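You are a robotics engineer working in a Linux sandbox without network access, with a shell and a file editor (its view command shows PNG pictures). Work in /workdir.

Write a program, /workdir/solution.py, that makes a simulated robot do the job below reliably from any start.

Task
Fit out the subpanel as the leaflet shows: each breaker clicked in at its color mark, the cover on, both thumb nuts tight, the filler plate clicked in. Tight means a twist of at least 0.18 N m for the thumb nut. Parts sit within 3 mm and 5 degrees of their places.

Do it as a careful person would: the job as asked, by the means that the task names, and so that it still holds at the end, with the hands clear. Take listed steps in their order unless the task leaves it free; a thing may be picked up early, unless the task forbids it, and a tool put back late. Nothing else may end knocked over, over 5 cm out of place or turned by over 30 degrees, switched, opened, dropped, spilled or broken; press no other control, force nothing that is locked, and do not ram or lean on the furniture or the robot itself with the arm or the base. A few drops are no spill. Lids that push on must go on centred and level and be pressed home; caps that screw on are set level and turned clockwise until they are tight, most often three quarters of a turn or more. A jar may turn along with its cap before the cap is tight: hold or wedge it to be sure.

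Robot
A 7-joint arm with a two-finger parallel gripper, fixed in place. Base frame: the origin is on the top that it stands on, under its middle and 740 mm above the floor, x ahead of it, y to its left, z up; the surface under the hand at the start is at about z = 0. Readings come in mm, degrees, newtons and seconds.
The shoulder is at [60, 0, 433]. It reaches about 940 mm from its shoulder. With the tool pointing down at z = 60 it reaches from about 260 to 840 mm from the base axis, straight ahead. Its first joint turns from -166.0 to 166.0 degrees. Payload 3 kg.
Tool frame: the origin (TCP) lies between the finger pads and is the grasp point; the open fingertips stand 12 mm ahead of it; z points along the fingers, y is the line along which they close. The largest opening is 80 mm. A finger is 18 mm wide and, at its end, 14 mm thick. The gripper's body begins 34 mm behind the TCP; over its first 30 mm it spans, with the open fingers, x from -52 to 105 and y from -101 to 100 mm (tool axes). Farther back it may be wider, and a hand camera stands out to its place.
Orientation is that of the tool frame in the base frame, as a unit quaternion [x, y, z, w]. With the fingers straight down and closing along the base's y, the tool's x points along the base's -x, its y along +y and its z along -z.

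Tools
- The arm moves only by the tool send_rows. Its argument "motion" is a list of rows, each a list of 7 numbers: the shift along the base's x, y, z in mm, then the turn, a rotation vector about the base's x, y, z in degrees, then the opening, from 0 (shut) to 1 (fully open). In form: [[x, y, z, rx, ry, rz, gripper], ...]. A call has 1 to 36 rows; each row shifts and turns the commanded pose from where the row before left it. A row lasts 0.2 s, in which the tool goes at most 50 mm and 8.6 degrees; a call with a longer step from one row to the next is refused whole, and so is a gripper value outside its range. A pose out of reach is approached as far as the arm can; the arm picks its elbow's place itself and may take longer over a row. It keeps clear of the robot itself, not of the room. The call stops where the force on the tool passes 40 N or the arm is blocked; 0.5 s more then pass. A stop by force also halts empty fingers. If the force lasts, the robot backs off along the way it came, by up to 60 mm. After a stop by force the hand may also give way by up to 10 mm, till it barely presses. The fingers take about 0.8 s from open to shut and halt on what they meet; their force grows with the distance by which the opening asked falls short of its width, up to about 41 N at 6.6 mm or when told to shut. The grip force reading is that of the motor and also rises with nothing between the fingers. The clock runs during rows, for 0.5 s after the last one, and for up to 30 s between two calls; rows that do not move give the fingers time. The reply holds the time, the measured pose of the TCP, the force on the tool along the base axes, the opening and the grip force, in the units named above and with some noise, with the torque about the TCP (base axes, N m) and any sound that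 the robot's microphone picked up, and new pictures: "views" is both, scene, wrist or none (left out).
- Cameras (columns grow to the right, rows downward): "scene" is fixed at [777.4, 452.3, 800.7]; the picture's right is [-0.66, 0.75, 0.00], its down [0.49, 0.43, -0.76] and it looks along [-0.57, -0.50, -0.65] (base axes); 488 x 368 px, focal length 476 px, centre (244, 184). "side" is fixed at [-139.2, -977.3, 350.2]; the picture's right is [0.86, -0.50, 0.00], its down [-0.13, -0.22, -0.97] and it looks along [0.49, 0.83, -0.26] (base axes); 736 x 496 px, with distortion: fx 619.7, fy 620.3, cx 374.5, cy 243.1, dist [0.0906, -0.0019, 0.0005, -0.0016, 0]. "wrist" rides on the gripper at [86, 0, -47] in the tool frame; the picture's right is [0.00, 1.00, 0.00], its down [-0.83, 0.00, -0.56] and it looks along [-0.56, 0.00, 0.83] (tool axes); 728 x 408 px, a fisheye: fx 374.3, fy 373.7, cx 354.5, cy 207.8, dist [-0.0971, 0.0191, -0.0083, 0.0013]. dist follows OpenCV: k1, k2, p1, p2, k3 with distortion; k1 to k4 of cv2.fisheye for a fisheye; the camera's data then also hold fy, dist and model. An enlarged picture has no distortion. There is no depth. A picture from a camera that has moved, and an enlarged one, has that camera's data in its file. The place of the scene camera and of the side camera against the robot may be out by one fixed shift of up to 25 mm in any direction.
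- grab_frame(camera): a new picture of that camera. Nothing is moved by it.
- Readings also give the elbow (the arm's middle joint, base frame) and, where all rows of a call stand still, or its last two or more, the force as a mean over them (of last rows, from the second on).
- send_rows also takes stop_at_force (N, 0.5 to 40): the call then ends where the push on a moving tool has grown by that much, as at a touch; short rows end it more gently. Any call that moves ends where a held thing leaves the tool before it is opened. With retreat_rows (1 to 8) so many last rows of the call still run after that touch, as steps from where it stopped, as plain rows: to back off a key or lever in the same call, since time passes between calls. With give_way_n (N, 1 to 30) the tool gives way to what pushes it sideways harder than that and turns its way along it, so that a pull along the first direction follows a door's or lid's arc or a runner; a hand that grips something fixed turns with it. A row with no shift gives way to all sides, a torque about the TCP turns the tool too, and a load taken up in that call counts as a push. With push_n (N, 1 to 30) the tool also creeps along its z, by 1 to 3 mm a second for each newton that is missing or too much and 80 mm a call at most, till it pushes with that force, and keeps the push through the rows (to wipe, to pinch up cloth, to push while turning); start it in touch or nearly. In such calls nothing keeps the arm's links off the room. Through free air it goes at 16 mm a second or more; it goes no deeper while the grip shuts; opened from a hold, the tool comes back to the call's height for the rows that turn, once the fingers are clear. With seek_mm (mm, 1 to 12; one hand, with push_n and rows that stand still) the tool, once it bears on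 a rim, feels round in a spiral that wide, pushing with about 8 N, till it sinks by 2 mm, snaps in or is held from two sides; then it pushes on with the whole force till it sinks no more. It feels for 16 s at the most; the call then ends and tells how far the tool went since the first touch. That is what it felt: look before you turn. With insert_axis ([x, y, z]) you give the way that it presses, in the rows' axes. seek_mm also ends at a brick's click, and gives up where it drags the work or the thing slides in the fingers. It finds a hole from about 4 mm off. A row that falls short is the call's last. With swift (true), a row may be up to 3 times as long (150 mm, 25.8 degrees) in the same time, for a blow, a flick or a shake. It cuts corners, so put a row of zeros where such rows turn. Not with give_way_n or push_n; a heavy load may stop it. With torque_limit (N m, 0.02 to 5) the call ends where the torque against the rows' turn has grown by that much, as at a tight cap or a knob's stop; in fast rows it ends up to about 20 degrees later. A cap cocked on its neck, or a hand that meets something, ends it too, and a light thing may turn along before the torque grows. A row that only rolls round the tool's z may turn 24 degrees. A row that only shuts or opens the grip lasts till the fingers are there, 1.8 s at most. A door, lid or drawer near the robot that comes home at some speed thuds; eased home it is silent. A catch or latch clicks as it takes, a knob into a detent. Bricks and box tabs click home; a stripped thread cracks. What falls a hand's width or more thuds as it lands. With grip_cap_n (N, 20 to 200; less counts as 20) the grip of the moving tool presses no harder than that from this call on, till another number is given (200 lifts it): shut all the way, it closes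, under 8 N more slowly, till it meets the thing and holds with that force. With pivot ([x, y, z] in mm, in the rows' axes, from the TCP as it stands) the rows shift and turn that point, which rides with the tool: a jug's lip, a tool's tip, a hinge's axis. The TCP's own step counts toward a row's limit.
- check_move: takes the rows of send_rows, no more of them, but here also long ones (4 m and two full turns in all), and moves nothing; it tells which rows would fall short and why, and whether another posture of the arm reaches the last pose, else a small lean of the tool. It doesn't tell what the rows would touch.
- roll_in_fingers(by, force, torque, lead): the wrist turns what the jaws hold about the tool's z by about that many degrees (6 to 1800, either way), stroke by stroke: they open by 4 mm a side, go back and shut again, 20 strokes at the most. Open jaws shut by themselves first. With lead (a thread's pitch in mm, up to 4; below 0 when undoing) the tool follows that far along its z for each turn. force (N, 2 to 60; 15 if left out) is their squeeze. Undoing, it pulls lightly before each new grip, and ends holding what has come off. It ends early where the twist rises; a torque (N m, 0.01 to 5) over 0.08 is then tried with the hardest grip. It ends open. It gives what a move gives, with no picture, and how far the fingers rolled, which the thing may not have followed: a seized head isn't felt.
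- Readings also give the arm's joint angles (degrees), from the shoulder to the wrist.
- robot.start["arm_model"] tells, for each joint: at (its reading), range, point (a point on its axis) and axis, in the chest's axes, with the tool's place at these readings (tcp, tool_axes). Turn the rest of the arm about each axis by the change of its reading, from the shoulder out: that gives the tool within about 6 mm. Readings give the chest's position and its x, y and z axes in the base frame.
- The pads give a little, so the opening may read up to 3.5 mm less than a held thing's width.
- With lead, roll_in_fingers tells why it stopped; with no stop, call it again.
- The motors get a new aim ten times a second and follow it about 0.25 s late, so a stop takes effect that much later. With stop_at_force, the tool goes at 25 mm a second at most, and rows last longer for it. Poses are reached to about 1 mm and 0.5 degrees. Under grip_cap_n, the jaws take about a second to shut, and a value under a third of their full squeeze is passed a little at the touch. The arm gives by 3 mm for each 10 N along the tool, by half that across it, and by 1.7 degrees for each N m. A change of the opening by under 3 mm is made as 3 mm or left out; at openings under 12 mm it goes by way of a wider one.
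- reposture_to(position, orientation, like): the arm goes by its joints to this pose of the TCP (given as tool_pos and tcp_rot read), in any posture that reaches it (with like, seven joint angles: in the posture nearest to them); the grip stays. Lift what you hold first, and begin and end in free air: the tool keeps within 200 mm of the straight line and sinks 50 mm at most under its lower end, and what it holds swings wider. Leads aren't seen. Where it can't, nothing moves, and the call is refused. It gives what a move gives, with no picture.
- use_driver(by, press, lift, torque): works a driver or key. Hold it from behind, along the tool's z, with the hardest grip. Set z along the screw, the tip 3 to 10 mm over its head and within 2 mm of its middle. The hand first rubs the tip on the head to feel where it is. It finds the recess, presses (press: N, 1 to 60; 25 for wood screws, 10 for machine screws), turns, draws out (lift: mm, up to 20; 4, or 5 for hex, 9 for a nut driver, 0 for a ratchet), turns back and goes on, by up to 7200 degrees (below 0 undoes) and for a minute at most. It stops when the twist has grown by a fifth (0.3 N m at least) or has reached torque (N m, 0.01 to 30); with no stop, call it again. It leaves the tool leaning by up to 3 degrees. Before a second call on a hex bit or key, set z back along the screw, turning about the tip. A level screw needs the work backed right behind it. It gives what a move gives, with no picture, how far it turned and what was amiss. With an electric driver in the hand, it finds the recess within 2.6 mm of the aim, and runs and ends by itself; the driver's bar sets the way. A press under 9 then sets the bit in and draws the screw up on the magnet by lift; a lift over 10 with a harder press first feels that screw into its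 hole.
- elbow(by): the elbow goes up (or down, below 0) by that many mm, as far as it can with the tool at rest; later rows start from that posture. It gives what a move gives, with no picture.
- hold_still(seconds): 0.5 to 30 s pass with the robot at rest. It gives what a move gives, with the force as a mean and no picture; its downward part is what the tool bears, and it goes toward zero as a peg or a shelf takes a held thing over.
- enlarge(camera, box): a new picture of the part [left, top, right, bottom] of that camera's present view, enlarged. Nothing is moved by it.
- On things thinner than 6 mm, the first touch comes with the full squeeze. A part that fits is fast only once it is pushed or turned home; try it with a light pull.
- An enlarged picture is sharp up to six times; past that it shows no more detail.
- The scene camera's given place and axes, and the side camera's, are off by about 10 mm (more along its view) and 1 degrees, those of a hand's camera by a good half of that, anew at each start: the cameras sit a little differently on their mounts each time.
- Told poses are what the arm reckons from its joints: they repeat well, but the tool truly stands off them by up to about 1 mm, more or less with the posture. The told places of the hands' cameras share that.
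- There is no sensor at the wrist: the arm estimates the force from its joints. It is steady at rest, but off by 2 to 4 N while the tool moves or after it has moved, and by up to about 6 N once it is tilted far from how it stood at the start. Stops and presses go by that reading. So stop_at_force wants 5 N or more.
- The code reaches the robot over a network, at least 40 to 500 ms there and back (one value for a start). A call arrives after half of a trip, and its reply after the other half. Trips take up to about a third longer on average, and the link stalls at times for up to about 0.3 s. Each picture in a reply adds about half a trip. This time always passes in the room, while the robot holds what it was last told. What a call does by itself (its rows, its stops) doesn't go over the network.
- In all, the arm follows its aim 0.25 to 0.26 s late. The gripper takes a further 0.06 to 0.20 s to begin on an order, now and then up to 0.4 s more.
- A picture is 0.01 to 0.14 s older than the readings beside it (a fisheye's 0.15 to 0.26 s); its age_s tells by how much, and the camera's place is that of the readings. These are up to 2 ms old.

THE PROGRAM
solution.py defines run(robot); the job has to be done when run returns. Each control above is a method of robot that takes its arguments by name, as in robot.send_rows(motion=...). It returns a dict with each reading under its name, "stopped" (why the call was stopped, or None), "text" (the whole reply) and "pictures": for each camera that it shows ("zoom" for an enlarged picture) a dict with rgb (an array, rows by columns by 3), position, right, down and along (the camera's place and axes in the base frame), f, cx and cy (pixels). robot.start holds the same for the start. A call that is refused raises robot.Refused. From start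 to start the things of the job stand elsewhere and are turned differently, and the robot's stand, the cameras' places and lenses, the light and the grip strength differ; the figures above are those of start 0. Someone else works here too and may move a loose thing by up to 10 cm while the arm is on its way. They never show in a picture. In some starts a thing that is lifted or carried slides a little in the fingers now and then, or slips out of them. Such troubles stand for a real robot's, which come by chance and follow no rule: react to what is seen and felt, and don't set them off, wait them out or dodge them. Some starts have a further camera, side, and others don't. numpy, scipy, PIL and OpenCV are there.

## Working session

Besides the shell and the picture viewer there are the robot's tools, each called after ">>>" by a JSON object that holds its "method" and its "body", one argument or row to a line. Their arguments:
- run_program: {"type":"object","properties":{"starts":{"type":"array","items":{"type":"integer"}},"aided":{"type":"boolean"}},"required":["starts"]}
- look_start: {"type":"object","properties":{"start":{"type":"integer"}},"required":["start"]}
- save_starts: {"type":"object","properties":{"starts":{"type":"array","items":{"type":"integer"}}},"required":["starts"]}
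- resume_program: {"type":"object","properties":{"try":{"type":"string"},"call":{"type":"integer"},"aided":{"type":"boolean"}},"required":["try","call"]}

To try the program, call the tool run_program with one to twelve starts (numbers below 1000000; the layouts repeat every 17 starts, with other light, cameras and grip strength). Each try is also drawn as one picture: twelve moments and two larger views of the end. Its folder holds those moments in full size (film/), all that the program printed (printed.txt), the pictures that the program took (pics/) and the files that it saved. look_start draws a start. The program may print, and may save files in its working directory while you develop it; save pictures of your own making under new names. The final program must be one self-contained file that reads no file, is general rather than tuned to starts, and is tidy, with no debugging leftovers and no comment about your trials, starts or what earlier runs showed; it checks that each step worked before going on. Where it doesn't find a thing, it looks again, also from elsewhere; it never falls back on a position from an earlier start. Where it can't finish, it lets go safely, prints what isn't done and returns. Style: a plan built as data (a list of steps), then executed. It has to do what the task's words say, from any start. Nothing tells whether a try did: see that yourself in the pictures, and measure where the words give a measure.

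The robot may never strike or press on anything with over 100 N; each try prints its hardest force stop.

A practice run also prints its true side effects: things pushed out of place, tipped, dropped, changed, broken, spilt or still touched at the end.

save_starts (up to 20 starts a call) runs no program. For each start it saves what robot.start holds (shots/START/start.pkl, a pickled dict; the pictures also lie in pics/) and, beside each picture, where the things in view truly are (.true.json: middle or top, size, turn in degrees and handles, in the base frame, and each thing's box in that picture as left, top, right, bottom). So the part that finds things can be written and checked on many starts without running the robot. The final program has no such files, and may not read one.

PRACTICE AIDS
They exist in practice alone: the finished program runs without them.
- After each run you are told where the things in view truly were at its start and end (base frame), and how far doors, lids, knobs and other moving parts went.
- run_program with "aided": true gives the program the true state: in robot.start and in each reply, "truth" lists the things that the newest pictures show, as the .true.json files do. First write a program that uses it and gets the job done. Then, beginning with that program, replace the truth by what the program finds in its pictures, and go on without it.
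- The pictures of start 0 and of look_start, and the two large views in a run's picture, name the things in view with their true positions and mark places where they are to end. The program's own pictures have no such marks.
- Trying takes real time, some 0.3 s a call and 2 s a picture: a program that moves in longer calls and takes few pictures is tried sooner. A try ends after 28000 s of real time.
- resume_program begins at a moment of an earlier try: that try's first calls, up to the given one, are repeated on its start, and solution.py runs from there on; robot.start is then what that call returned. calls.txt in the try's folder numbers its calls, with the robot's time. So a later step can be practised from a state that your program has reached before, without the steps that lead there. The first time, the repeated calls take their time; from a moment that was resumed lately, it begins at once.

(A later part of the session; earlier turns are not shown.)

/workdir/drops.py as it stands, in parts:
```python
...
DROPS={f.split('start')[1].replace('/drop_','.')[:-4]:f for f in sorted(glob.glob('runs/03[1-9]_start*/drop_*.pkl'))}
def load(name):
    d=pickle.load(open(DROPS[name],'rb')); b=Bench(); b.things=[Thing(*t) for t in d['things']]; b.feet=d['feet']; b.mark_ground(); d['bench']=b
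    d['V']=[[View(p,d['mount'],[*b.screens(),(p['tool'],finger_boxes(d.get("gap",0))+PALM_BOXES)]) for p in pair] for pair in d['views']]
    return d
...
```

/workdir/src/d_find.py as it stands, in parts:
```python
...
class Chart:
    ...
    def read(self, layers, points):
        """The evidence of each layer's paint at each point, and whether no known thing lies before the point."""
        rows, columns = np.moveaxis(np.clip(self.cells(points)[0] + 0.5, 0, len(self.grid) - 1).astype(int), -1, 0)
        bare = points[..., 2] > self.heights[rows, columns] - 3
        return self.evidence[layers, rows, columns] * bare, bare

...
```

```bash
cd /workdir; cat src/e_hand.py; cat rum.py; cat rum.sh; cat wrap.py; cat cases.txt
```

```text
# --------------------------------------------------------------------------
# The hand: moving, gripping, looking
# --------------------------------------------------------------------------

class Trouble(Exception):
    """Something did not go as planned."""


class Knock(Trouble):
    """A gentle move ran into something hard."""


class Hand:
    def __init__(self, robot):
        self.robot = robot
        self.reply = robot.start
        self.aim = self.pose
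        self.opening = min(1.0, self.gap / FULL_GAP)
        self.mount = np.eye(4)
        self.lens = None
        self.stop = ""  # why the last move that fell short did so
        self.sounds = ""
        self.catches = 0  # how many were heard to take, less those heard to let go

    @property
    def pose(self):
        return pose(self.reply["tool_pos"], Rotation.from_quat(self.reply["tcp_rot"]).as_matrix())

    @property
    def joints(self):
        return np.array(self.reply["joint angles"], float)

    @property
    def gap(self):
        return self.reply["finger_gap"]

    @property
    def force(self):
        return np.array(self.reply.get("mean force", self.reply["force"]), float)

    @property
    def clicked(self):
        """Whether a catch was heard to take, and not to let go again."""
        return self.sounds.rfind("snap") > self.sounds.rfind("pop")

    def call(self, control, **arguments):
        try:
            reply = getattr(self.robot, control)(**arguments)
        except self.robot.Refused as refusal:
            raise Trouble(f"{control} was refused: {refusal}") from None
        if "tool_pos" in reply:
            self.reply = reply
        heard = " ".join(line for line in reply["text"].splitlines() if line.startswith("heard"))
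        self.sounds += heard
        self.catches += heard.count("snap") - heard.count("pop")
        return reply

    def rows(self, poses):
        return [np.r_[B[:3, 3] - A[:3, 3], rotvec(B[:3, :3] @ A[:3, :3].T), self.opening].round(5).tolist()
                for A, B in zip(poses, poses[1:])]

    def can_pass(self, waypoints):
        return not self.call("check_move", motion=self.rows([self.aim, *waypoints])).get("would fall short")

    def gentle_step(self, waypoints):
        """The longest row with which the joints turn slowly enough to halt softly at a touch."""
        most = hurry(np.vstack([self.joints, *follow(self.joints, fill_in([self.aim, *waypoints], 12))])).max()
        return math.inf if most < 0.35 else max(1.0, 1.4 / most)

    def move(self, *waypoints, step=40.0, spin=8.0, rest=0, **options):
        """Takes the tool through the waypoints, step mm and spin degrees a row; tells whether it got there."""
        if "stop_at_force" in options:
            step = min(step, self.gentle_step(waypoints))
        rows = self.rows(fill_in([self.aim, *waypoints], step, spin)) if waypoints else []
        rows += [[0.0] * 6 + [self.opening]] * rest
        for first in range(0, len(rows), 36):
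            reply = self.call("send_rows", motion=rows[first:first + 36], **options)
            if reply["stopped"] or "out of reach" in reply["text"]:
                if "left the tool" in str(reply["stopped"]):
                    self.call("hold_still", seconds=1)  # for the jaws to shut, so that their gap tells of the loss
                self.stop, self.aim = reply["stopped"] or "out of reach", self.pose
                if "passed its limit" in self.stop and options.get("stop_at_force", options.get("push_n", 40)) < 20:
                    raise Knock("it met something hard")
                return False
        if "push_n" in options:
            self.aim = self.pose
        elif waypoints:
            self.aim = waypoints[-1]
        return True

    def go(self, *waypoints, **options):
        if not self.move(*waypoints, **options):
            raise Trouble(self.stop.split(";")[0])

    def creep(self, *waypoints):
        """Moves slowly, and gives up at a touch."""
        self.go(*waypoints, step=20, stop_at_force=8)

    def roll(self, degrees, spin, **options):
        """Rolls the tool about the fingers; tells whether it met no twist that stopped it."""
        self.move(*[self.aim @ turn("z", degrees * share) for share in (0.5, 1)], spin=spin, **options)
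        return not self.reply["stopped"]

    def settle(self):
        """Lets the arm come to rest, and reckons further moves from where it truly is."""
        self.move(rest=2)
        self.aim = self.pose

    def jaws(self, width):
        if abs(width - self.opening * FULL_GAP) > 0.1:
            self.opening = width / FULL_GAP
            self.move(rest=1)

    def reposture(self, joints, splits=2):
        T = tool_at(joints)
        try:
            self.call("reposture_to", position=T[:3, 3].tolist(), like=joints.tolist(),
                      orientation=Rotation.from_matrix(T[:3, :3]).as_quat().tolist())
        except Trouble:
            if not splits:
                raise
            self.reposture((self.joints + joints) / 2, splits - 1)
            self.reposture(joints, splits - 1)
        self.aim = self.pose if self.reply["stopped"] else T
        if self.reply["stopped"]:
            raise Trouble(f"the arm was stopped: {self.reply['stopped']}")

    def swing(self, joints, room):
        """Takes the empty hand to a posture, round the things in the room; tells whether there was a way."""
        if np.abs(joints - self.joints).max() < 0.5:
            return True
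        route = find_route(self.joints, joints, PALM + fingers(self.opening * FULL_GAP), room)
        for posture in route:
            self.reposture(posture)
        return bool(route) and self.move(rest=1)

    def look(self, screens, points=None):
        """The whole picture, or the part of it round the points enlarged."""
        screens = [*screens, (self.pose, finger_boxes(self.gap) + PALM_BOXES)]
        if points is None:
            self.lens = View(self.call("grab_frame", camera="wrist")["pictures"]["wrist"], self.mount, screens)
            return self.lens
        pixels = self.lens.pixels(apply(inv(self.pose @ CAMERA_ON_TOOL @ self.mount), points))
        low, high = pixels.min(0), pixels.max(0)
        half = np.minimum(max((high - low).max() / 2, 45), self.lens.size / 2)
        middle = np.clip((low + high) / 2, half, self.lens.size - half)
        frame = np.r_[middle - half, middle + half].round().astype(int).tolist()
        return View(self.call("enlarge", camera="wrist", box=frame)["pictures"]["zoom"], self.mount, screens)
exec(open('drops.py').read())
import os
NAME={v:k for k,v in KIND.items()}; NAME['cover']='subpanel c'
def truths(d):
    return [t for t in d['truth'] if t['name'].startswith(NAME[d['kind']]) and 'tilt' in t and not any(k==d['kind'] and np.linalg.norm(apply(T,SHAPES[k].middle)-t['centre'])<6 for k,T,_ in d['things'])]
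def find(d):
    h=d['half']; C=[Chart(p[0],d['point'],h+40,h/90,d['point'][2],d['bench'].things) for p in d['V']]
    global R; R=Rummage(SHAPES[d['kind']],C); return R.locate(d['point']*[1,1,0]+box(-h,h,-h,h,0,150))
if __name__=='__main__':
    ims=[];names=[]; out={}
    for n in sys.argv[2:] or DROPS:
        d=load(n); t0=time.process_time(); r=find(d); T=r[-1]; sh=SHAPES[d['kind']]; m=apply(T,sh.middle); out[n]=r
        tr=min(truths(d),key=lambda t:np.linalg.norm(m-t['centre']),default=None)
        print(n,f"{d['kind']:15s} {time.process_time()-t0:4.1f}s ev {r[0]:6.0f} share {r[1]:.2f} sup {r[2]:.2f} tilt {np.degrees(np.arccos(T[2,2])):3.0f}",(tr['tilt'],(m-tr['centre']).round(1)) if tr else None,'' if os.environ.get('V') is None else [(int(x[0]),round(x[2],2),int(np.degrees(np.arccos(x[3][2,2]))),int(np.linalg.norm(apply(x[3],sh.middle)-m))) for x in R.results],flush=True)
    pickle.dump(out,open(sys.argv[1],'wb'))
#!/bin/bash
export OMP_NUM_THREADS=1 OPENBLAS_NUM_THREADS=1
a=(); b=(); k=0; for n in "$@"; do if ((k%2)); then b+=($n); else a+=($n); fi; k=$((k+1)); done
python3 rum.py /tmp/a.pkl ${a[@]} > /tmp/a.txt 2>&1 & python3 rum.py /tmp/b.pkl ${b[@]} > /tmp/b.txt 2>&1; wait; cat /tmp/a.txt /tmp/b.txt | sed 's/array//g; s/np.float64//g' | sort


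# ======== development wrapper ========
import sys,pickle,os,json,time,traceback
np.set_printoptions(suppress=True,precision=2,linewidth=190)
_BORING=('clock','tool_pos','tcp_rot','force','mean force','moment','finger_gap','grasp_force','joint angles','elbow','chest position','chest axes',"joints allow a turn about the tool's z of",'stops so far')
class _Spy:
    def __init__(s,robot,n=0): s._r=robot; s.start=robot.start; s.Refused=robot.Refused; s.n=n; s.clock=0; s.truth=None; s.pics=0
    def __getattr__(s,name):
        f=getattr(s._r,name)
        def g(**kw):
            s.n+=1
            try: r=f(**kw)
            except s.Refused as e: print(f'   #{s.n} {name} REFUSED {e}'); raise
            s.clock=r.get('clock',s.clock)
            if r.get('truth'): s.truth=r['truth']
            extra=[l[:230] for l in r['text'].split('\n') if l.split(':')[0] not in _BORING and l.strip()]
            if name in('grab_frame','enlarge'): s.pics+=1; print(f'   #{s.n} {name} pic{s.pics}',file=_CALLS)
            else:
                o={k:v for k,v in kw.items() if k not in('motion','position','orientation','like')}
                d=np.sum(kw['motion'],0)[:6].round(1) if 'motion' in kw else ''
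                print(f'   #{s.n} {s.clock:.1f} {name} {len(kw.get("motion",""))} {d} {o} -> {r.get("tool_pos")} F{r.get("force")} gap {r.get("finger_gap")} {extra}',file=_CALLS)
                if any(('stopped' in l and 'as much as was asked' not in l) or 'reach' in l or 'heard' in l or ('short' in l and 'none' not in l) for l in extra) or name=='roll_in_fingers' or 'seek_mm' in kw: print(f'      #{s.n} {name}',extra)
            return r
        return g
def _wrap(cls,name,after=None,before=None):
    f=getattr(cls,name) if isinstance(cls,type) else cls[name]
    def g(*a,**k):
        c=before(*a,**k) if before else None
        r=f(*a,**k)
        if after: after(r,c,*a,**k)
        return r
    if isinstance(cls,type): setattr(cls,name,g)
    else: cls[name]=g
def _six(T): return np.r_[T[:3,3],rotvec(T[:3,:3])]
def _say(*a): print(f'[{_SPY.n} t{_SPY.clock:.0f} p{_SPY.pics}]',*a)
def _truth(th):
    c=[np.array(t['centre']) for t in (_SPY.truth or []) if 'yaw' in t]
    if not c: return ''
    d=min((th.middle-x for x in c),key=np.linalg.norm); return f'err {d.round(1)}'
_wrap(globals(),'align',lambda r,c,m,p,s:_say('align',len(s),_six(r[0]),'panel',r[1][:3,3],round(yaw_of(r[1]),2),'res',[round(float(np.sqrt(((v.pixels(apply(inv(v.told@r[0])@r[1],P))-u)**2).mean())),2) for v,P,u in s]))
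_wrap(globals(),'identify',lambda r,c,v,p:_say('identify',p[:2].round(),(r.kind,r.middle.round(),r.pose[2,:3].round(),_truth(r)) if r else None))
_LAST=[None]
_wrap(globals(),'locate',lambda r,c,*a,**k:_LAST.__setitem__(0,r))
_wrap(Lookout,'find_large',lambda r,c,*a:_say('found',r[0].kind,r[0].middle,round(yaw_of(r[0].pose),1),np.round(_LAST[0][1:3],2),_truth(r[0])))
_wrap(Lookout,'confirm',lambda r,c,l,t:_say('confirm',r,t.kind,np.round(_LAST[0][1:3],2),'moved',np.round(apart(c,t.pose),1),t.middle,_truth(t)),lambda l,t:t.pose)
_wrap(Lookout,'hold_of',lambda r,c,l,t,h:_say('hold',round(r[1],2),'tool-frame shift',(apply(inv(r[0]),t.middle*0+h[:3,3])).round(2),'turn',rotvec((inv(r[0])@h)[:3,:3]).round(1)))
_wrap(Rummage,'locate',lambda r,c,s,reg:_say('rummage',reg.mean(0)[:2].round(),round(np.ptp(reg[:,0])/2),len(s.charts),np.round(r[:3],2),apply(r[3],s.shape.middle).round(1),r[3][2,:3].round(2),_truth(type('t',(),dict(middle=apply(r[3],s.shape.middle))))))
_wrap(Lookout,'seek',lambda r,c,l,k,*a:_say('seek',k,c,'->',l.missing([k]),[(t.middle.round(),t.astray) for t in l.bench.all(k) if not t.fitted]) if c else None,lambda l,k,*a:l.missing([k]))
_wrap(Lookout,'glance',before=lambda l,p:_say('glance',p.round()))
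_wrap(Fitter,'lower',lambda r,c,f,T,**k:_say('lower',round(r,2),'off',(f.hand.pose[:2,3]-T[:2,3]).round(2),f.hand.force))
_wrap(Fitter,'take',lambda r,c,f,t,l:_say('took gap',f.hand.gap,'off',_six(inv(t.pose@l.grip.hold)@f.hand.pose)))
_wrap(Fitter,'feel_in',lambda r,c,f,T,*a:_say('feel',r,'off',apply(inv(f.lookout.panel.pose),[f.hand.pose[:3,3]])[0]-apply(inv(f.lookout.panel.pose),[T[:3,3]])[0]))
_REC=[0]
def _rec(f):
    _say('RECOVER'); _REC[0]+=1
    if _REC[0]>_OPT.get('recovers',9): raise RuntimeError('too many recoveries')
_wrap(Fitter,'recover',before=_rec)
_wrap(Hand,'roll',lambda r,c,h,d,s,**k:_say('roll',round(d),s,r,round(h.joints[6]-c),round(h.pose[2,3],1)) if k and not r else None,lambda h,*a,**k:h.joints[6])
def _save(f):
    pickle.dump(dict(things=[(t.kind,t.pose,t.fitted,t.astray) for t in f.bench.things],firm=f.bench.feet,ground=f.bench.ground,catches=f.hand.catches,mount=f.hand.mount,plan=[s.words for s in _PLAN],n=_SPY.n,opening=f.hand.opening),open(f'state_{_SPY.n}.pkl','wb'))
def _chosen(r,t0,f,step,b):
    if r: th,leg,_=r; _say('LEG',step.words,'final' if leg.final else 'slide' if not leg.grip.width else 'stage',f'cost {leg.cost:.0f} tilt {tilt_of(th.pose@leg.grip.hold):.0f} w {leg.grip.width:.0f}',th.middle.round(),'->',leg.goal[:3,3].round(),leg.posture.round(),f'{time.process_time()-t0:.1f}s')
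    else: _say('NO LEG',step.words)
_wrap(Fitter,'choose',_chosen,lambda f,*a:(_save(f),time.process_time())[1])
_wrap(Fitter,'press_breakers',lambda r,c,f,s:_say('STEP',s.words,'catches',c,'->',f.hand.catches),lambda f,s:f.hand.catches)
_wrap(Fitter,'fit',lambda r,c,f,s:_say('STEP',s.words,r,f'real {time.time()-_T0:.0f}'))
_plain_run=run
def run(robot):
    global _SPY,_CALLS,_PLAN,_T0,_OPT
    sys.stdout=open('log.txt','w',buffering=1); _CALLS=open('moves.txt','w',buffering=1); _T0=time.time()
    _OPT=opt=json.load(open('/workdir/opt.json')); st=pickle.load(open(opt['state'],'rb')) if opt.get('state') else None
    _SPY=_Spy(robot,st['n'] if st else 0)
    f=Fitter(_SPY); _PLAN=build_plan()
    try:
        if opt.get('exp'):
            exec(open(opt['exp']).read(),dict(globals(),f=f,hand=f.hand,st=st,robot=_SPY)); return
        if st:
            f.bench.things=[Thing(*t) for t in st['things']]; f.bench.feet=st['firm']; f.bench.ground=st.get('ground',cv2.convexHull(st['firm'])); f.hand.catches=st.get('catches',opt.get('catches',0)); f.hand.mount=st['mount']; f.hand.opening=st['opening']; f.lookout.look()
            _PLAN[:]=[s for s in _PLAN if s.words in st['plan']]
        else: f.lookout.survey(); _save(f)
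        if 'only' in opt: _PLAN[:]=[s for k,s in enumerate(_PLAN) if k in opt['only']]
        execute(f,_PLAN)
    except Trouble as t: print('Giving up',t)
    except Exception: print(traceback.format_exc())
    print('LEFT',[s.words for s in _PLAN],f.doubts)
5000.1 5002.1 5002.2 5002.3 5003.1 5003.2 5005.1 5008.1 5008.2 5008.3 5009.1 5009.2 5011.2 5011.3 5012.3 5012.4 5014.1 5014.2 5014.3 5014.4 5014.5 5014.6 5014.7 5014.8 5015.1 5015.2 5015.3 5015.4 5015.5 5015.6 5018.1 5018.2 5020.7 5020.8 5020.9 5020.10 5021.1 5021.2 5021.5 5021.6 5023.1 5023.2 5023.5 5023.7 6005.a 6005.b
```

```bash
cd /workdir; cat src/f_plan.py; cat src/c_shapes.py
```

```text
# --------------------------------------------------------------------------
# What stands on the bench, and how a thing can be carried across it
# --------------------------------------------------------------------------

UNSEEN_TOP = 470.0
LOOSE_TOP = 88.0
CARRY_HEIGHTS = ((88, 88), (88, 105), (105, 105), (88, 117), (117, 117), (88, 129), (129, 129), (152, 152))
GRIP_TILTS = (0, 22, -22, 27, -27, 13, -13, 35, -35, 43, -43)
SHARES = np.linspace(0, 1, 9)
MOST_EFFORT = 1200


@dataclass(eq=False)
class Thing:
    kind: str
    pose: np.ndarray
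    fitted: bool = False
    astray: bool = False  # it has fallen into the panel, or lies on or against something

    @property
    def shape(self):
        return SHAPES[self.kind]

    @property
    def middle(self):
        return apply(self.pose, self.shape.middle)

    @property
    def corners(self):
        return apply(self.pose, corners(self.shape.bounds))


class Bench:
    def __init__(self):
        self.things = []
        self.feet = np.zeros((0, 2), np.float32)  # where things have stood
        self.ground = None  # the outline of the stretch of bench that the work was laid out on

    def add(self, thing):
        self.things.append(thing)
        feet = thing.corners[thing.corners[:, 2] < thing.corners[:, 2].min() + 10, :2]
        self.feet = np.concatenate([self.feet, feet]).astype(np.float32)

    def mark_ground(self):
        self.ground = cv2.convexHull(self.feet)

    def all(self, kind):
        return [thing for thing in self.things if thing.kind == kind]

    def screens(self, without=None):
        return [(np.eye(4), [*STAND_BOXES, TRUNK_BOX]),
                *[(thing.pose, thing.shape.boxes) for thing in self.things if thing is not without]]

    def solids(self, without=None):
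        return STAND + Solids(*[(thing.pose, thing.shape.bulk) for thing in self.things if thing is not without])

    def room(self, without=None):
        """All that the arm has to keep clear of, the unseen space round the work included."""
        known = np.concatenate([self.feet, corners(box(-200, 200, -200, 200, 0, 0))[:, :2]])
        outwards = [turn("z", angle) for angle in range(0, 360, 30)]
        wall = [box(0, 900, -1200, 1200, 0, UNSEEN_TOP)]
        fence = [(T @ shift((known @ T[:2, 0]).max() + 250 if self.all("leaflet") else 240), wall) for T in outwards]
        return self.solids(without) + Solids(*fence)

    def exposure(self, tracks):
        """For how many millimetres of each level track a thing that fell would be hard to get back."""
        points = np.concatenate([tracks, np.full_like(tracks[..., :1], 5)], -1)
        leaflet, panel = (Solids(*[(thing.pose, thing.shape.bulk) for thing in self.all(kind)]).point_gap(points)
                          for kind in ("leaflet", "panel"))
        hazard = (np.clip(1.7 - leaflet / 100, 0, 1) + 0.4 * np.clip(1 - panel / 40, 0, 1)
                  + 0.6 * np.clip(1.2 - STAND.point_gap(points + 70 * UP) / 100, 0, 1))
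        return (np.linalg.norm(np.gradient(tracks, axis=-2), axis=-1) * hazard).sum(-1)

    def inside(self, point):
        """How far a point lies within the ground, and so away from the bench's edges."""
        return cv2.pointPolygonTest(self.ground, (float(point[0]), float(point[1])), True)


@dataclass(eq=False)
class Grip:
    hold: np.ndarray  # the tool in the thing's frame
    width: float  # nothing for a fingertip that presses on the thing
    fitting: bool = False
    cost: float = 0.0
    play: float = 14.0

    @property
    def opening(self):
        return min(max(self.width, 10) + self.play, FULL_GAP) if self.width else 0.0


@dataclass(eq=False)
class Leg:
    """One move of a thing: the grip, the posture at the perch, the tool's way and the thing's goal."""
    grip: Grip
    posture: np.ndarray
    way: list
    goal: np.ndarray
    cost: float
    final: bool = False


def perch_over(G):
    """Where the hand waits and looks before it goes to G."""
    back = G @ shift(z=-70)
    return shift(z=max(0, 135 - back[2, 3])) @ back


def approach(G):
    return [perch_over(G), G @ shift(z=-28), G]


def bearing_of(point):
    return math.degrees(math.atan2(point[1] - SHOULDER[1], point[0] - SHOULDER[0]))


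def tilt_of(T):
    return math.degrees(math.acos(np.clip(-T[2, 2], -1, 1)))


@cache
def grips(shape, up):
    """The ways to close the fingers on a thing that lies with its direction up uppermost, the best first."""
    down, own, found = -np.array(up, float), Solids((np.eye(4), shape.boxes)), []
    depth = (corners(shape.bounds) @ down).max()
    tips = corners(box(-9, 9, 0, 0, 0, FINGERTIP))
    for rank, pinch in enumerate(shape.pinches):
        axis = np.eye(3)[pinch.axis]
        if abs(axis @ down) > 0.5:
            continue
        for tilt, y in product(GRIP_TILTS, (axis, -axis)):
            z = twist(np.r_[0, 0, 0, tilt * axis])[:3, :3] @ down
            hold = pose(pinch.point, np.array([np.cross(y, z), y, z]).T)
            hold[2, 3] += max(0, pinch.ledge + 2.6 - apply(hold, tips)[:, 2].min())
            hold[:3, 3] -= down * max(0, (apply(hold, tips) @ down).max() + 1.8 - depth)
            holds = np.array([shift(z=extra) @ hold for extra in (0, 1, 2)])
            clear = (PALM + fingers(pinch.width + 2)).gap(holds, own) > 0.5
            for yaw in range(0, 180, 30) if shape.round else [0]:
                if clear.any():
                    found.append(Grip(turn("z", yaw) @ holds[clear.argmax()], pinch.width,
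                                      rank == 0 and z[2] < -0.999, abs(tilt) / 4 + 2 * rank))
    return sorted(found, key=lambda grip: grip.cost)


def odd_grips(shape, T, room):
    """The ways to close the fingers anywhere on a thing that lies anyhow at T and has little room, the best first."""
    down, own, found = -T[2, :3], Solids((np.eye(4), shape.boxes)), []
    offsets = np.array(list(product(np.arange(-55, 56, 5.0), [0], np.arange(-55, 56, 5.0))))
    for pinch, tilt, side, yaw in product(shape.pinches, GRIP_TILTS, (1, -1), range(0, 180, 30) if shape.round else [0]):
        y = side * np.eye(3)[pinch.axis]
        if abs(y @ down) > 0.75:
            continue
        z = twist(np.r_[0, 0, 0, tilt * y])[:3, :3] @ unit(down - (y @ down) * y)
        hold = pose(pinch.point, np.array([np.cross(y, z), y, z]).T)
        pads = np.array(list(product((-6, -2, 2, 6), (1 - pinch.width / 2, pinch.width / 2 - 1), (-4, 0, 4, 8))))
        covered = (own.point_gap(apply(hold, offsets[:, None] + pads)) < 0.1).reshape(-1, 4, 2, 4).all(2).mean((1, 2))
        holds = np.array([hold @ pose(offset) for offset in offsets[covered > 0.3]]).reshape(-1, 4, 4)
        usable = (PALM + fingers(pinch.width + 5)).gap(holds, own) > 2
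        holds, covered = turn("z", yaw) @ holds[usable], covered[covered > 0.3][usable]
        clear = hand_clearance(T @ holds, PALM, room) > 6
        for play, fine in ((14, 0), (9, 4)):
            spaces = hand_clearance(T @ holds, fingers(min(max(pinch.width, 10) + play, FULL_GAP)), room) * clear
            for k in np.flatnonzero(spaces > 2.5):
                lever = np.linalg.norm(np.cross(holds[k, :3, 3] - shape.middle, holds[k, :3, 1]))
                cost = fine + tilt_of(T @ holds[k]) / 6 + lever / 4 - min(spaces[k], 6) - 10 * covered[k]
                found.append(Grip(holds[k], pinch.width, False, cost, play))
    return sorted(found, key=lambda grip: grip.cost)


def steady_spots(shape, T, heading):
    """The spots on a resting thing by which it slides along heading and does not tip."""
    spots = apply(T, shape.spots)
    usable = (unit(shape.normals) @ T[2, :3] > 0.9) & ~np.isin(shape.paints, COLOURS)
    usable[usable] = ~rays_blocked(shape.middle + 1e5 * T[2, :3], shape.spots[usable], shape.boxes)
    foot = cv2.convexHull(spots[spots[:, 2] < spots[:, 2].min() + 1, :2].astype(np.float32))
    return [p for p in spots[usable] if all(cv2.pointPolygonTest(foot, tuple(q[:2]), True) > spare
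                                            for q, spare in ((p, 4), (p + 0.6 * p[2] * heading, -2.5)))]


def presses(thing, heading):
    """The ways to set the shut fingertips on a thing to slide it along heading; one that is astray is raked."""
    T, middle = thing.pose, thing.middle
    spots, own = apply(T, thing.shape.spots), Solids((T, thing.shape.boxes))
    steady = list(spots[spots[:, 2] > spots[:, 2].max() - 2]) if thing.astray else steady_spots(thing.shape, T, heading)
    if not steady:
        return
    points = [min(steady, key=lambda p: np.linalg.norm((p - aim)[:2])) for aim in (middle, middle + 14 * heading)]
    for point, tilt, yaw, flip in product(points, (0, 25, 38), (0, 180, 30, -30, 60, -60, 90, -90, 135, -135), (0, 180)):
        G = pose(point) @ turn("z", bearing_of(middle) + yaw) @ turn("y", -tilt) @ turn("z", flip) @ TOOL_DOWN
        G = G @ shift(9 * np.sign(round(G[2, 0], 3)), 0, -FINGERTIP)
        if fingers(0).gap(fill_in([G @ shift(z=-28), shift(z=4) @ G], 8), own).min() > 1.5:
            yield Grip(inv(T) @ G, 0.0)


def yaw_and_slope(T):
    """The heading of the tool's closing line, and the tool's turn once that heading is taken out."""
    yaw = math.degrees(math.atan2(-T[0, 1], T[1, 1]))
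    return yaw, turn("z", -yaw) @ pose(turn=T[:3, :3])


def sweeps(A, B, bench):
    """Ways from A to B, round the arm's foot, straight or bowed, each with a cost; their height is left at zero."""
    (yaw_a, slope_a), (yaw_b, slope_b) = yaw_and_slope(A), yaw_and_slope(B)
    a, b = (complex(*(T[:2, 3] - SHOULDER[:2])) for T in (A, B))
    swing = np.angle(b / a)
    roll = (yaw_b - yaw_a - math.degrees(swing) + 180) % 360 - 180
    slopes = [between(slope_a, slope_b, share) for share in SHARES]
    tracks = np.array([*[(abs(a) + radial * (abs(b) - abs(a))) * np.exp(1j * (np.angle(a) + SHARES * swing))
                         for radial in (SHARES, 1 - (1 - SHARES) ** 3, SHARES ** 3)],
                       *[a + (b - a) * (SHARES + 1j * bow * np.sin(math.pi * SHARES)) for bow in (0, 0.12, -0.12)]])
    tracks = np.dstack([tracks.real, tracks.imag]) + SHOULDER[:2]
    for track, cost in zip(tracks, np.arange(len(tracks)) + bench.exposure(tracks) / 10):
        for spin in (roll, roll - math.copysign(360, roll))[:1 + (abs(roll) > 50)]:
            yaws = yaw_a + SHARES * (math.degrees(swing) + spin)
            yield cost + abs(spin) / 25, np.array([flat(*p, yaw) @ slope for p, yaw, slope in zip(track, yaws, slopes)])


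def cheapest(legs, count):
    """The best of the first few legs that there are."""
    return min(islice(filter(None, legs), count), key=lambda leg: leg.cost, default=None)


class Planner:
    """Finds the next leg that brings a thing to its place, by way of the bench if it has to be taken anew."""

    def __init__(self, bench, thing, places, aside=(0, 0, 0), banned=()):
        self.bench, self.thing, self.shape, self.places = bench, thing, thing.shape, places
        self.room = bench.room(without=thing)
        self.aside, self.banned = aside, banned
        self.known, self.effort = {}, 0

    def stances(self, G, opening, spare):
        """The postures at the perch from which the hand may come to G, if there is room for it there."""
        key = G.round(2).tobytes(), opening, spare
            poses, jaws = fill_in(approach(G), 14), fingers(opening)
            fits = (len(self.clear_postures(G, spare)) and hand_clearance(poses, PALM, self.room).min() > 6 + spare
                    and jaws.lowest(poses).min() > 1 and jaws.gap(poses, self.room).min() > 2.5 + spare)
            self.known[key] = self.clear_postures(poses[0], spare) if fits else ()

    def clear_postures(self, T, spare):
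        found = postures(T, 8.0)
        found = found[joint_slack(found) > 2 + spare]
        for other in self.banned:
            found = found[np.abs(found - other).max(1) > 25]
        return found[arm_clearance(found, PALM, self.room) > 20 + spare] if len(found) else found

    def course(self, starts, G, way, load, spare):
        """The cost and first posture of the best way for the arm to come to G and go on from there."""
        coming, going = fill_in(approach(G), 30, 9), fill_in([G, *way], 30, 9)
        paths = follow(starts, np.concatenate([coming, going[1:]]))
        paths = paths[joint_slack(paths[:, -1]) > 2 + spare]
        costs = awkwardness(paths[:, ::2]).max(1, initial=0) + 60 * np.maximum(0, hurry(paths[:, -4:]) - 0.35).max(1, initial=0)
        self.effort += 1
        for k in np.argsort(costs)[:8]:
            if (arm_clearance(paths[k, len(coming) - 1:], PALM + load, self.room).min() > 18 + spare
                    and arm_clearance(paths[k, :len(coming)], PALM, self.room).min() > 18 + spare):
                return costs[k], paths[k, 0]
        return None

    def ways(self, G, T, load, spare):
        """Ways through the air from over G to over T that keep the hand and its load clear."""
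        lows = [load.lowest(X[None])[0] for X in (G, T)]
        carried, outward = load + PALM, unit(G[:2, 3] - SHOULDER[:2])
        for sidestep in range(0, 100, 12):
            low = pose(np.r_[sidestep * outward, 16]) @ G
            if carried.gap(fill_in([low, shift(z=130) @ low]), STAND).min() > 12:
                break
        rise = [shift(z=16) @ G, low] if sidestep else []
        ends = [(first - lows[0] + G[2, 3], last - lows[1] + T[2, 3], (first + last) / 60)
                for first, last in CARRY_HEIGHTS if last >= lows[1] + 16]
        for cost, sweep in sorted(sweeps(low, T, self.bench), key=lambda entry: entry[0]):
            for first, last, fine in ends:
                sweep[:, 2, 3] = np.interp(SHARES, (0, 0.5) if last > first else (0.5, 1), (first, last))
                poses = fill_in(sweep, 25, 10)
                if load.lowest(poses).min() > LOOSE_TOP - 25 and carried.gap(poses, self.room).min() > 10 + spare:
                    yield cost + fine, [*rise, *sweep]
                    break

    def carry(self, start, goal, grip, final, spare):
        G, T = start @ grip.hold, goal @ grip.hold
        starts = self.stances(G, grip.opening, spare) if tilt_of(T) < 80 and self.effort < MOST_EFFORT else ()
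        if not len(starts) or not (final or len(self.stances(T, grip.opening, 4.0))):
            return None
        load = Solids((inv(grip.hold), self.shape.boxes))
        for cost, way in islice(self.ways(G, pose(self.aside) @ T if final else T, load, spare), 6):
            found = self.course(starts, G, [*way, T], load, spare)
            if found:
                return Leg(grip, found[1], way, goal, found[0] + cost + grip.cost + max(0, tilt_of(T) - 69), final)
        return None

    def carries(self, start, goal, final=False, spare=0.0):
        up = start[2, :3] * (np.abs(start[2, :3]) == np.abs(start[2, :3]).max())
        return (self.carry(start, goal, grip, final, spare)
                for grip in grips(self.shape, tuple(np.sign(up))) if grip.fitting or not final)

    def finishes(self, start, spare=0.0):
        return (leg for place in self.places for leg in self.carries(start, place, True, spare))

    def merit(self, points, liked=400.0):
        """How handy each spot on the bench is: near the liked reach, with no tall thing close by."""
        reach = np.linalg.norm(points - SHOULDER[:2], axis=1)
        space = self.room.point_gap(np.c_[points, np.full(len(points), 70.0)])
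        return np.minimum(space, 130) - np.maximum(0, liked - 80 - reach) - np.maximum(0, reach - liked) * 0.6

    def stops(self, rest):
        """For one bare spot of the bench after another, the poses in which the thing could rest there."""
        ticks = np.arange(-900, 901, 25.0)
        points = np.array([point for point in product(ticks, ticks) if self.bench.inside(point) > 10])
        radius = np.linalg.norm(np.ptp(self.shape.bounds, axis=0)[:2]) / 2
        points = points[self.room.point_gap(np.c_[points, np.full(len(points), 5.0)]) > radius + 8]
        target = self.places[0][:2, 3]
        liked = min(np.linalg.norm(target - SHOULDER[:2]) + 70, 470)
        exposure = sum(self.bench.exposure(np.linspace(points, end, 12, axis=1)) for end in (self.thing.middle[:2], target))
        merits = (self.merit(points, liked) - np.linalg.norm(points - target, axis=1) / 8 - exposure / 2.5
                  + np.minimum([self.bench.inside(point) for point in points], 70))
        chosen = []
        for point in points[np.argsort(-merits)]:
            if len(chosen) < 8 and all(np.linalg.norm(point - other) > 65 for other in chosen):
                chosen.append(point)
                yield [flat(*point, yaw) @ rest for yaw in ([0] if self.shape.round else range(0, 360, 30))]

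    def stand_ups(self, start, spare=0.0):
        """Legs that leave the thing upright where it can be taken for fitting."""
        for poses in self.stages:
            legs = [cheapest(self.carries(start, stage, spare=spare), 1) for stage in poses]
            yield from (leg for leg in sorted(filter(None, legs), key=lambda leg: leg.cost) if self.serves(leg.goal))

    def serves(self, stage):
        key = stage.tobytes()
            self.known[key] = any(self.finishes(stage, 2.0))

    def turnings(self, start):
        """Legs that leave the thing on the same side, where it can be stood up."""
        rest = max(self.shape.rests, key=lambda T: T[2, :3] @ start[2, :3])
        for halfway in chain.from_iterable(self.stops(rest)):
            leg = cheapest(self.carries(start, halfway), 1)
            if leg and any(self.stand_ups(halfway, 2.0)):
                yield leg

    def rescues(self, start):
        """Legs that bring a thing that lies anyhow to a bare spot: a better way up if they can, at worst as it lies."""
        shape = self.shape
        better = [rest for k, rest in enumerate(shape.rests)
                  if self.thing.astray or max(T[2, :3] @ start[2, :3] for T in shape.rests[:k + 1]) < 0.9]
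        here = self.merit(self.thing.middle[None, :2])[0]
        options = [(fine, rest, [poses for poses in islice(self.stops(rest), 4) if self.merit(poses[0][None, :2, 3])[0] > least])
                   for fine, rests, least in ((0, better[:1], -math.inf), (12, shape.leans, -math.inf), (25, better[1:], -math.inf),
                                              (68, [shape.resting(pose(turn=start[:3, :3]))], here + 20))
                   for rest in rests]
        for grip in odd_grips(shape, start, self.room)[:400]:
            if len(self.stances(start @ grip.hold, grip.opening, 0.0)):
                for _, _, stops in sorted(options, key=lambda option: option[0] + tilt_of(option[1] @ grip.hold)):
                    for poses in stops:
                        yield cheapest((self.carry(start, goal, grip, False, 0.0) for goal in poses), 6)

    def slides(self, start):
        """Legs that slide the thing under a fingertip to a handier spot."""
        steps = np.array([turn("z", angle)[:3, 0] * length for angle in range(0, 360, 20) for length in (30, 55, 80)])
        here = self.thing.middle
        gains = self.merit((here + steps)[:, :2]) - self.merit(here[None, :2])
        body = Solids((np.eye(4), self.shape.boxes))
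        gap = min(6.0, body.gap(start[None], self.room)[0] - 1)
        for step in steps[np.argsort(-gains)][:(gains > 8).sum()]:
            goal = pose(step) @ start
            if (self.bench.inside(here + step) < min(10, self.bench.inside(here))
                    or body.gap(fill_in([start, goal], 8), self.room).min() < gap):
                continue
            for grip in presses(self.thing, unit(step)):
                G, T = start @ grip.hold, goal @ grip.hold
                starts = self.stances(G, 0.0, 0.0)
                found = len(starts) and len(self.stances(T, 0.0, 0.0)) and self.course(starts, G, [T], Solids(), 0.0)
                if found and (PALM + fingers(0)).gap(fill_in([G, T]), self.room).min() > 4:
                    yield Leg(grip, found[1], [T], goal, found[0])

    @cached_property
    def stages(self):
        return list(self.stops(self.shape.rests[0]))

    def leg(self, stage):
        """A leg that fits the thing (stage 0), or that brings it nearer to that by ever more roundabout means."""
        means = ((self.finishes, self.rescues, self.slides) if self.thing.astray
                 else (self.finishes, self.stand_ups, self.turnings, self.slides, self.rescues))
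        return cheapest(means[stage](self.thing.pose), 1 if stage else 4) if stage < len(means) else None


# --------------------------------------------------------------------------
# The things of the job: boxes and labels, each in a frame on its underside
# --------------------------------------------------------------------------

def outline(b):
    """The edges of a box, or of a flat one."""
    points = np.unique(corners(b), axis=0)
    return [(p, q) for k, p in enumerate(points) for q in points[:k] if (p != q).sum() == 1]


def circle(x, y, z, radius, count=16):
    angles = np.linspace(0, 2 * math.pi, count + 1)
    points = [x, y, z] + radius / math.cos(math.pi / count) * np.c_[np.cos(angles), np.sin(angles), 0 * angles]
    return list(zip(points, points[1:]))


@dataclass
class Pinch:
    """A place for the pads: the axis along which they close, the width there, the point between
    them, and the height of a ledge that the fingers have to stay above."""
    axis: int
    width: float
    point: tuple
    ledge: float = -math.inf


class Shape:
    """blocks and labels are (paint, box) pairs; a label is a flat box on a block's face.

    extras are further blocks, to keep clear of but not looked for; the first pinch is the one for fitting;
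    rests are the turns in which the thing lies still, upright first; from its leans it topples upright."""

    def __init__(self, blocks, labels=(), lines=None, more_lines=(), extras=(), pinches=(), rests=(), leans=(),
                 stickers=(), grain=5.0, round=False):
        self.boxes = [b for _, b in blocks]
        self.bounds = np.array([np.min(self.boxes, (0, 1)), np.max(self.boxes, (0, 1))])
        self.middle = self.bounds.mean(0)
        self.bulk = [self.bounds] if round else self.boxes + [b for _, b in extras]
        self.painted = [*extras, *blocks, *[(paint, b + [[-0.3], [0.3]]) for paint, b in labels]]
        self.pinches, self.round, self.stickers = pinches, round, stickers
        if lines is None:
            lines = [edge for _, b in (*blocks, *labels) for edge in outline(b)]
        self.edges = np.array([*lines, *more_lines], float)
        spots = [spot for paint, b in blocks for spot in self.face_spots(paint, b, labels, grain)]
        self.spots, self.normals, self.paints = map(np.array, zip(*spots))
        self.rests = [self.resting(T) for T in rests or [np.eye(4)]]
        self.leans = [self.resting(T) for T in leans]

    def resting(self, T):
        """T's turn, with the middle over the origin and the lowest corner at height zero."""
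        lowest = min(apply(T, corners(b))[:, 2].min() for b in self.boxes)
        return shift(*-apply(T, self.middle)[:2], -lowest) @ T

    def settled(self, T):
        """The nearest pose to T in which the thing rests on the bench."""
        rest = max(self.rests, key=lambda R: R[2, :3] @ T[2, :3])
        spin = T[:3, :3] @ rest[:3, :3].T
        yaw = math.atan2(spin[1, 0] - spin[0, 1], spin[0, 0] + spin[1, 1])
        return flat(*apply(T, self.middle)[:2], math.degrees(yaw)) @ rest

    @staticmethod
    def face_spots(paint, b, labels, grain):
        """Points spread over a block's faces, each with its normal times its area, and its paint."""
        size = b[1] - b[0]
        counts = np.maximum(1, np.round(size / grain)).astype(int)
        ticks = [lo + (np.arange(n) + 0.5) * length / n for lo, length, n in zip(b[0], size, counts)]
        for axis in range(3):
            area = np.delete(size / counts, axis).prod()
            for side, sign in ((0, -1), (1, 1)):
                grid = np.meshgrid(*ticks[:axis], b[side, axis], *ticks[axis + 1:])
                for point in np.stack(grid, -1).reshape(-1, 3):
                    under = [name for name, (lo, hi) in labels if ((point > lo - 0.4) & (point < hi + 0.4)).all()]
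                    yield point, sign * area * np.eye(3)[axis], (under or [paint])[-1]


ALL_SIDES = [np.eye(4), turn("y", 90), turn("y", -90), turn("x", 90), turn("x", -90)]
COLOURS = ("blue", "red", "green", "yellow")
PITCH = 25.4
SHOULDER_TOP, NOSE_TOP, NOSE_HALF = 49.5, 63.5, 21.0


def breaker_shape(colour, poles, body="black", handle_top=74.0):
    half = poles * PITCH / 2 - 0.4
    sides = [("white", box(x, x, -24, 20, 17.6, 41.6)) for x in (-half, half)] if body == "black" else []
    return Shape([(body, box(-half, half, -38, 38, 0, SHOULDER_TOP)),
                  (body, box(-half, half, -NOSE_HALF, NOSE_HALF, SHOULDER_TOP, NOSE_TOP)),
                  (colour, box(3.3 - half, half - 3.3, -16, -5.3, NOSE_TOP, handle_top))],
                 [(colour, box(1.3 - half, half - 1.3, -1, 20.5, 63.8, 63.8)), *sides],
                 pinches=[Pinch(1, 2 * NOSE_HALF, (0, 0, 56.5), SHOULDER_TOP), Pinch(0, 2 * half, (0, 0, 50)),
                          Pinch(2, NOSE_TOP, (0, 10, NOSE_TOP / 2)),
                          *[Pinch(2, SHOULDER_TOP, (0, y, SHOULDER_TOP / 2)) for y in (-33, 33)]],
                 stickers=[corners(b)[[0, 1, 3, 2]][::int(np.sign(b[0, 0]))] for _, b in sides], rests=ALL_SIDES)


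RIM, SEAT, SLOT_Y, STUD_TOP = 92.0, 40.0, -30.0, 104.0
STUDS = ((-105.0, 62.0), (105.0, 62.0))
COVER_TOP, FILLER_SEAT = 3.0, 88.0
MARKS = (("blue", 1), ("red", 1), ("green", 2), ("red", 1), ("blue", 1), ("yellow", 1))


def slot_x(first, poles=1):
    return (first + poles / 2 - 4) * PITCH


def panel_shape():
    firsts = np.cumsum([0] + [poles for _, poles in MARKS])
    cells = [(colour, box(slot_x(k, 0) + 1.16, slot_x(k + poles, 0) - 1.16, 18.1, 33.9, 57.4, 57.4))
             for k, (colour, poles) in zip(firsts, MARKS)]
    strip = box(-101.7, 101.7, 17, 35, 50, 57.4)
    walls = [box(-135, 135, y, y + 3, 12, RIM) for y in (-110, 107)] + [box(x, x + 3, -110, 110, 12, RIM) for x in (-135, 132)]
    lugs = [box(x, x + 41.1, 48, 76, RIM - 3, RIM - 0.3) for x in (-132, 90.9)]
    flats = [box(-135, 135, -110, 110, RIM, RIM), box(-132, 132, -107, 107, RIM, RIM),
             *[b.clip(b[1] * [0, 0, 1] - [999, 999, 0]) for b in (strip, *lugs)], *[b for _, b in cells]]
    darks = [box(-132, 132, -107, 107, 12, 14), box(-106, 106, -76, 36, 14, SEAT), box(-106, 106, 9, 36, SEAT, 52)]
    steel = [box(-106, 106, -76, -69, SEAT, 52), box(-69, 69, 80, 88, 14, 43),
             *[box(x, x + 16, 44, 60, 14, 52) for x in (-47, 31)],
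             *[box(x - 3, x + 3, y - 3, y + 3, RIM, STUD_TOP) for x, y in STUDS]]
    stabs = [box(slot_x(k) - 1, slot_x(k) + 1, -9, 7, SEAT, 52) for k in range(8)]
    return Shape([*[("grey", b) for b in walls + lugs], *[("black", b) for b in darks], ("white", strip)],
                 cells, lines=[edge for b in flats for edge in outline(b)], grain=12.0,
                 extras=[("bench", box(-160, 160, -135, 135, 0, 12)),
                         *[("grey", b) for b in steel], *[("red", b) for b in stabs]])


def cover_shape():
    window = box(-102.4, 102.4, -52.2, -7.8, COVER_TOP, COVER_TOP)
    labels = [("white", box(-55, 55, 57, 93, COVER_TOP, COVER_TOP)), ("white", box(-102, 102, -94, -64, COVER_TOP, COVER_TOP))]
    bar = box(-30, 30, 22, 32, COVER_TOP, 25)
    sheets = [box(-135, 135, -110, -52.2, 0, COVER_TOP), box(-135, 135, -7.8, 110, 0, COVER_TOP),
              *[box(x, x + 32.6, -52.2, -7.8, 0, COVER_TOP) for x in (-135, 102.4)]]
    flats = [box(-135, 135, -110, 110, COVER_TOP, COVER_TOP), window, bar, *[b for _, b in labels]]
    return Shape([*[("grey", b) for b in sheets], ("black", bar)], labels,
                 lines=[edge for b in flats for edge in outline(b)],
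                 more_lines=[edge for x, y in STUDS for edge in circle(x, y, COVER_TOP, 3.6, 8)],
                 extras=[("sheet", b) for b in sheets], pinches=[Pinch(1, 10, (0, 27, 17), COVER_TOP)], grain=12.0)


def nut_shape():
    blocks = [box(-6.2, 6.2, -6.2, 6.2, 0, 3.5), box(-9.1, 9.1, -9.1, 9.1, 3.5, 16)] + [
        b for lo, hi in ((-12.2, -9.1), (9.1, 12.2)) for b in (box(lo, hi, -4.5, 4.5, 3.5, 16), box(-4.5, 4.5, lo, hi, 3.5, 16))]
    rims = ((3.5, 12.3, 24), (14.4, 12.3, 24), (16, 12.2, 24), (16, 3.4, 12))
    return Shape([("brass", b) for b in blocks], [("hole", box(-2, 2, -2, 2, 16, 16))],
                 lines=[edge for rim in rims for edge in circle(0, 0, *rim)],
                 pinches=[Pinch(1, 25, (0, 0, 15))], grain=2.6, round=True)


SHAPES = {
    "blue breaker": breaker_shape("blue", 1),
    "red breaker": breaker_shape("red", 1, handle_top=75.5),
    "green breaker": breaker_shape("green", 2),
    "yellow breaker": breaker_shape("yellow", 1, body="white"),
    "filler plate": Shape([("black", box(-12.1, 12.1, -21.6, 21.6, 0, 7)), ("black", box(-12.1, 12.1, -26, 26, 7, 9.3)),
                           ("black", box(-10, 10, -2.2, 2.2, 9.3, 24.5))],
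                          pinches=[Pinch(1, 4.4, (0, 0, 18), 9.3), Pinch(0, 24.2, (0, 0, 8))],
                          rests=ALL_SIDES[:3], grain=4.0,
                          leans=[turn(axis, side * angle) for axis, angle in (("x", 66), ("y", 36)) for side in (1, -1)]),
    "thumb nut": nut_shape(),
    "cover": cover_shape(),
    "panel": panel_shape(),
    "leaflet": Shape([("paper", box(-210, 210, -152, 152, 0, 2))], lines=outline(box(-210, 210, -152, 152, 2, 2)),
                     extras=[("bench", box(-210, 210, -152, 60, -175, 0))], rests=[turn("x", 60.5)], grain=20.0),
}
```

```bash
cd /workdir; cat drops.py; export OMP_NUM_THREADS=1 OPENBLAS_NUM_THREADS=1; python3 - <<'E'
exec(open('drops.py').read())
done=open('cases.txt').read().split()
rest=[n for n in DROPS if n not in done]
print(len(DROPS),len(rest)); print(' '.join(f"{n}:{load(n)['kind'][:5]}" for n in rest))
open('rest.txt','w').write(' '.join(rest))
E
```

```text
exec(open('dev.py').read())
DROPS={f.split('start')[1].replace('/drop_','.')[:-4]:f for f in sorted(glob.glob('runs/03[1-9]_start*/drop_*.pkl'))}
def load(name):
    d=pickle.load(open(DROPS[name],'rb')); b=Bench(); b.things=[Thing(*t) for t in d['things']]; b.feet=d['feet']; b.mark_ground(); d['bench']=b
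    d['V']=[[View(p,d['mount'],[*b.screens(),(p['tool'],finger_boxes(d.get("gap",0))+PALM_BOXES)]) for p in pair] for pair in d['views']]
    return d
def sheet(ims,cols,w,names=None,out='pics.png'):
    o=[]
    for k,im in enumerate(ims):
        s=w/max(im.shape[:2]); im=cv2.resize(im,None,fx=s,fy=s,interpolation=cv2.INTER_AREA); t=np.zeros((max(int(i.shape[0]*w/max(i.shape[:2])+1) for i in ims),w,3),np.uint8); t[:im.shape[0],:im.shape[1]]=im[:t.shape[0],:w]
        if names: cv2.putText(t,names[k],(3,14),0,.5,(0,255,255),1)
        o.append(t)
    o+=[o[0]*0]*(-len(o)%cols); cv2.imwrite(out,np.vstack([np.hstack(o[i:i+cols]) for i in range(0,len(o),cols)]))
187 141
5000.2:red b 5000.3:cover 5001.1:thumb 5001.2:thumb 5001.3:fille 5002.4:cover 5003.3:yello 5003.4:cover 5004.1:thumb 5004.2:thumb 5004.3:fille 5005.2:green 5005.3:red b 5005.4:cover 5007.1:thumb 5007.2:thumb 5008.4:cover 5009.3:red b 5009.4:cover 5010.1:thumb 5010.2:thumb 5010.3:fille 5011.1:red b 5011.4:cover 5012.1:blue  5012.2:blue  5012.5:red b 5012.6:red b 5012.7:cover 5012.8:cover 5012.9:cover 5013.1:blue  5013.10:thumb 5013.11:fille 5013.12:fille 5013.2:blue  5013.3:blue  5013.4:blue  5013.5:cover 5013.6:cover 5013.7:thumb 5013.8:thumb 5013.9:thumb 5014.10:red b 5014.9:red b 5015.10:blue  5015.11:blue  5015.12:blue  5015.13:blue  5015.14:blue  5015.15:blue  5015.16:blue  5015.17:blue  5015.18:blue  5015.19:blue  5015.20:blue  5015.21:blue  5015.22:blue  5015.23:blue  5015.24:blue  5015.7:blue  5015.8:blue  5015.9:blue  5016.1:blue  5016.2:blue  5016.3:cover 5016.4:cover 5016.5:thumb 5016.6:thumb 5016.7:fille 5016.8:fille 5017.1:red b 5017.2:red b 5017.3:red b 5017.4:red b 5017.5:cover 5017.6:cover 5018.3:blue  5018.4:blue  5018.5:cover 5018.6:cover 5019.1:blue  5019.2:blue  5019.3:cover 5019.4:cover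 5019.5:thumb 5019.6:thumb 5019.7:fille 5019.8:fille 5020.1:blue  5020.11:red b 5020.12:red b 5020.13:red b 5020.14:red b 5020.15:red b 5020.16:red b 5020.17:red b 5020.18:red b 5020.2:blue  5020.3:blue  5020.4:blue  5020.5:blue  5020.6:blue  5021.10:red b 5021.11:red b 5021.12:red b 5021.13:red b 5021.14:red b 5021.15:red b 5021.16:red b 5021.17:red b 5021.18:red b 5021.19:red b 5021.20:red b 5021.21:red b 5021.22:red b 5021.3:green 5021.4:green 5021.7:red b 5021.8:red b 5021.9:red b 5022.1:blue  5022.2:cover 5022.3:cover 5022.4:thumb 5022.5:thumb 5022.6:thumb 5022.7:thumb 5022.8:fille 5022.9:fille 5023.10:yello 5023.11:yello 5023.12:yello 5023.13:yello 5023.14:cover 5023.15:cover 5023.3:blue  5023.4:blue  5023.6:blue  5023.8:blue  5023.9:blue 
```

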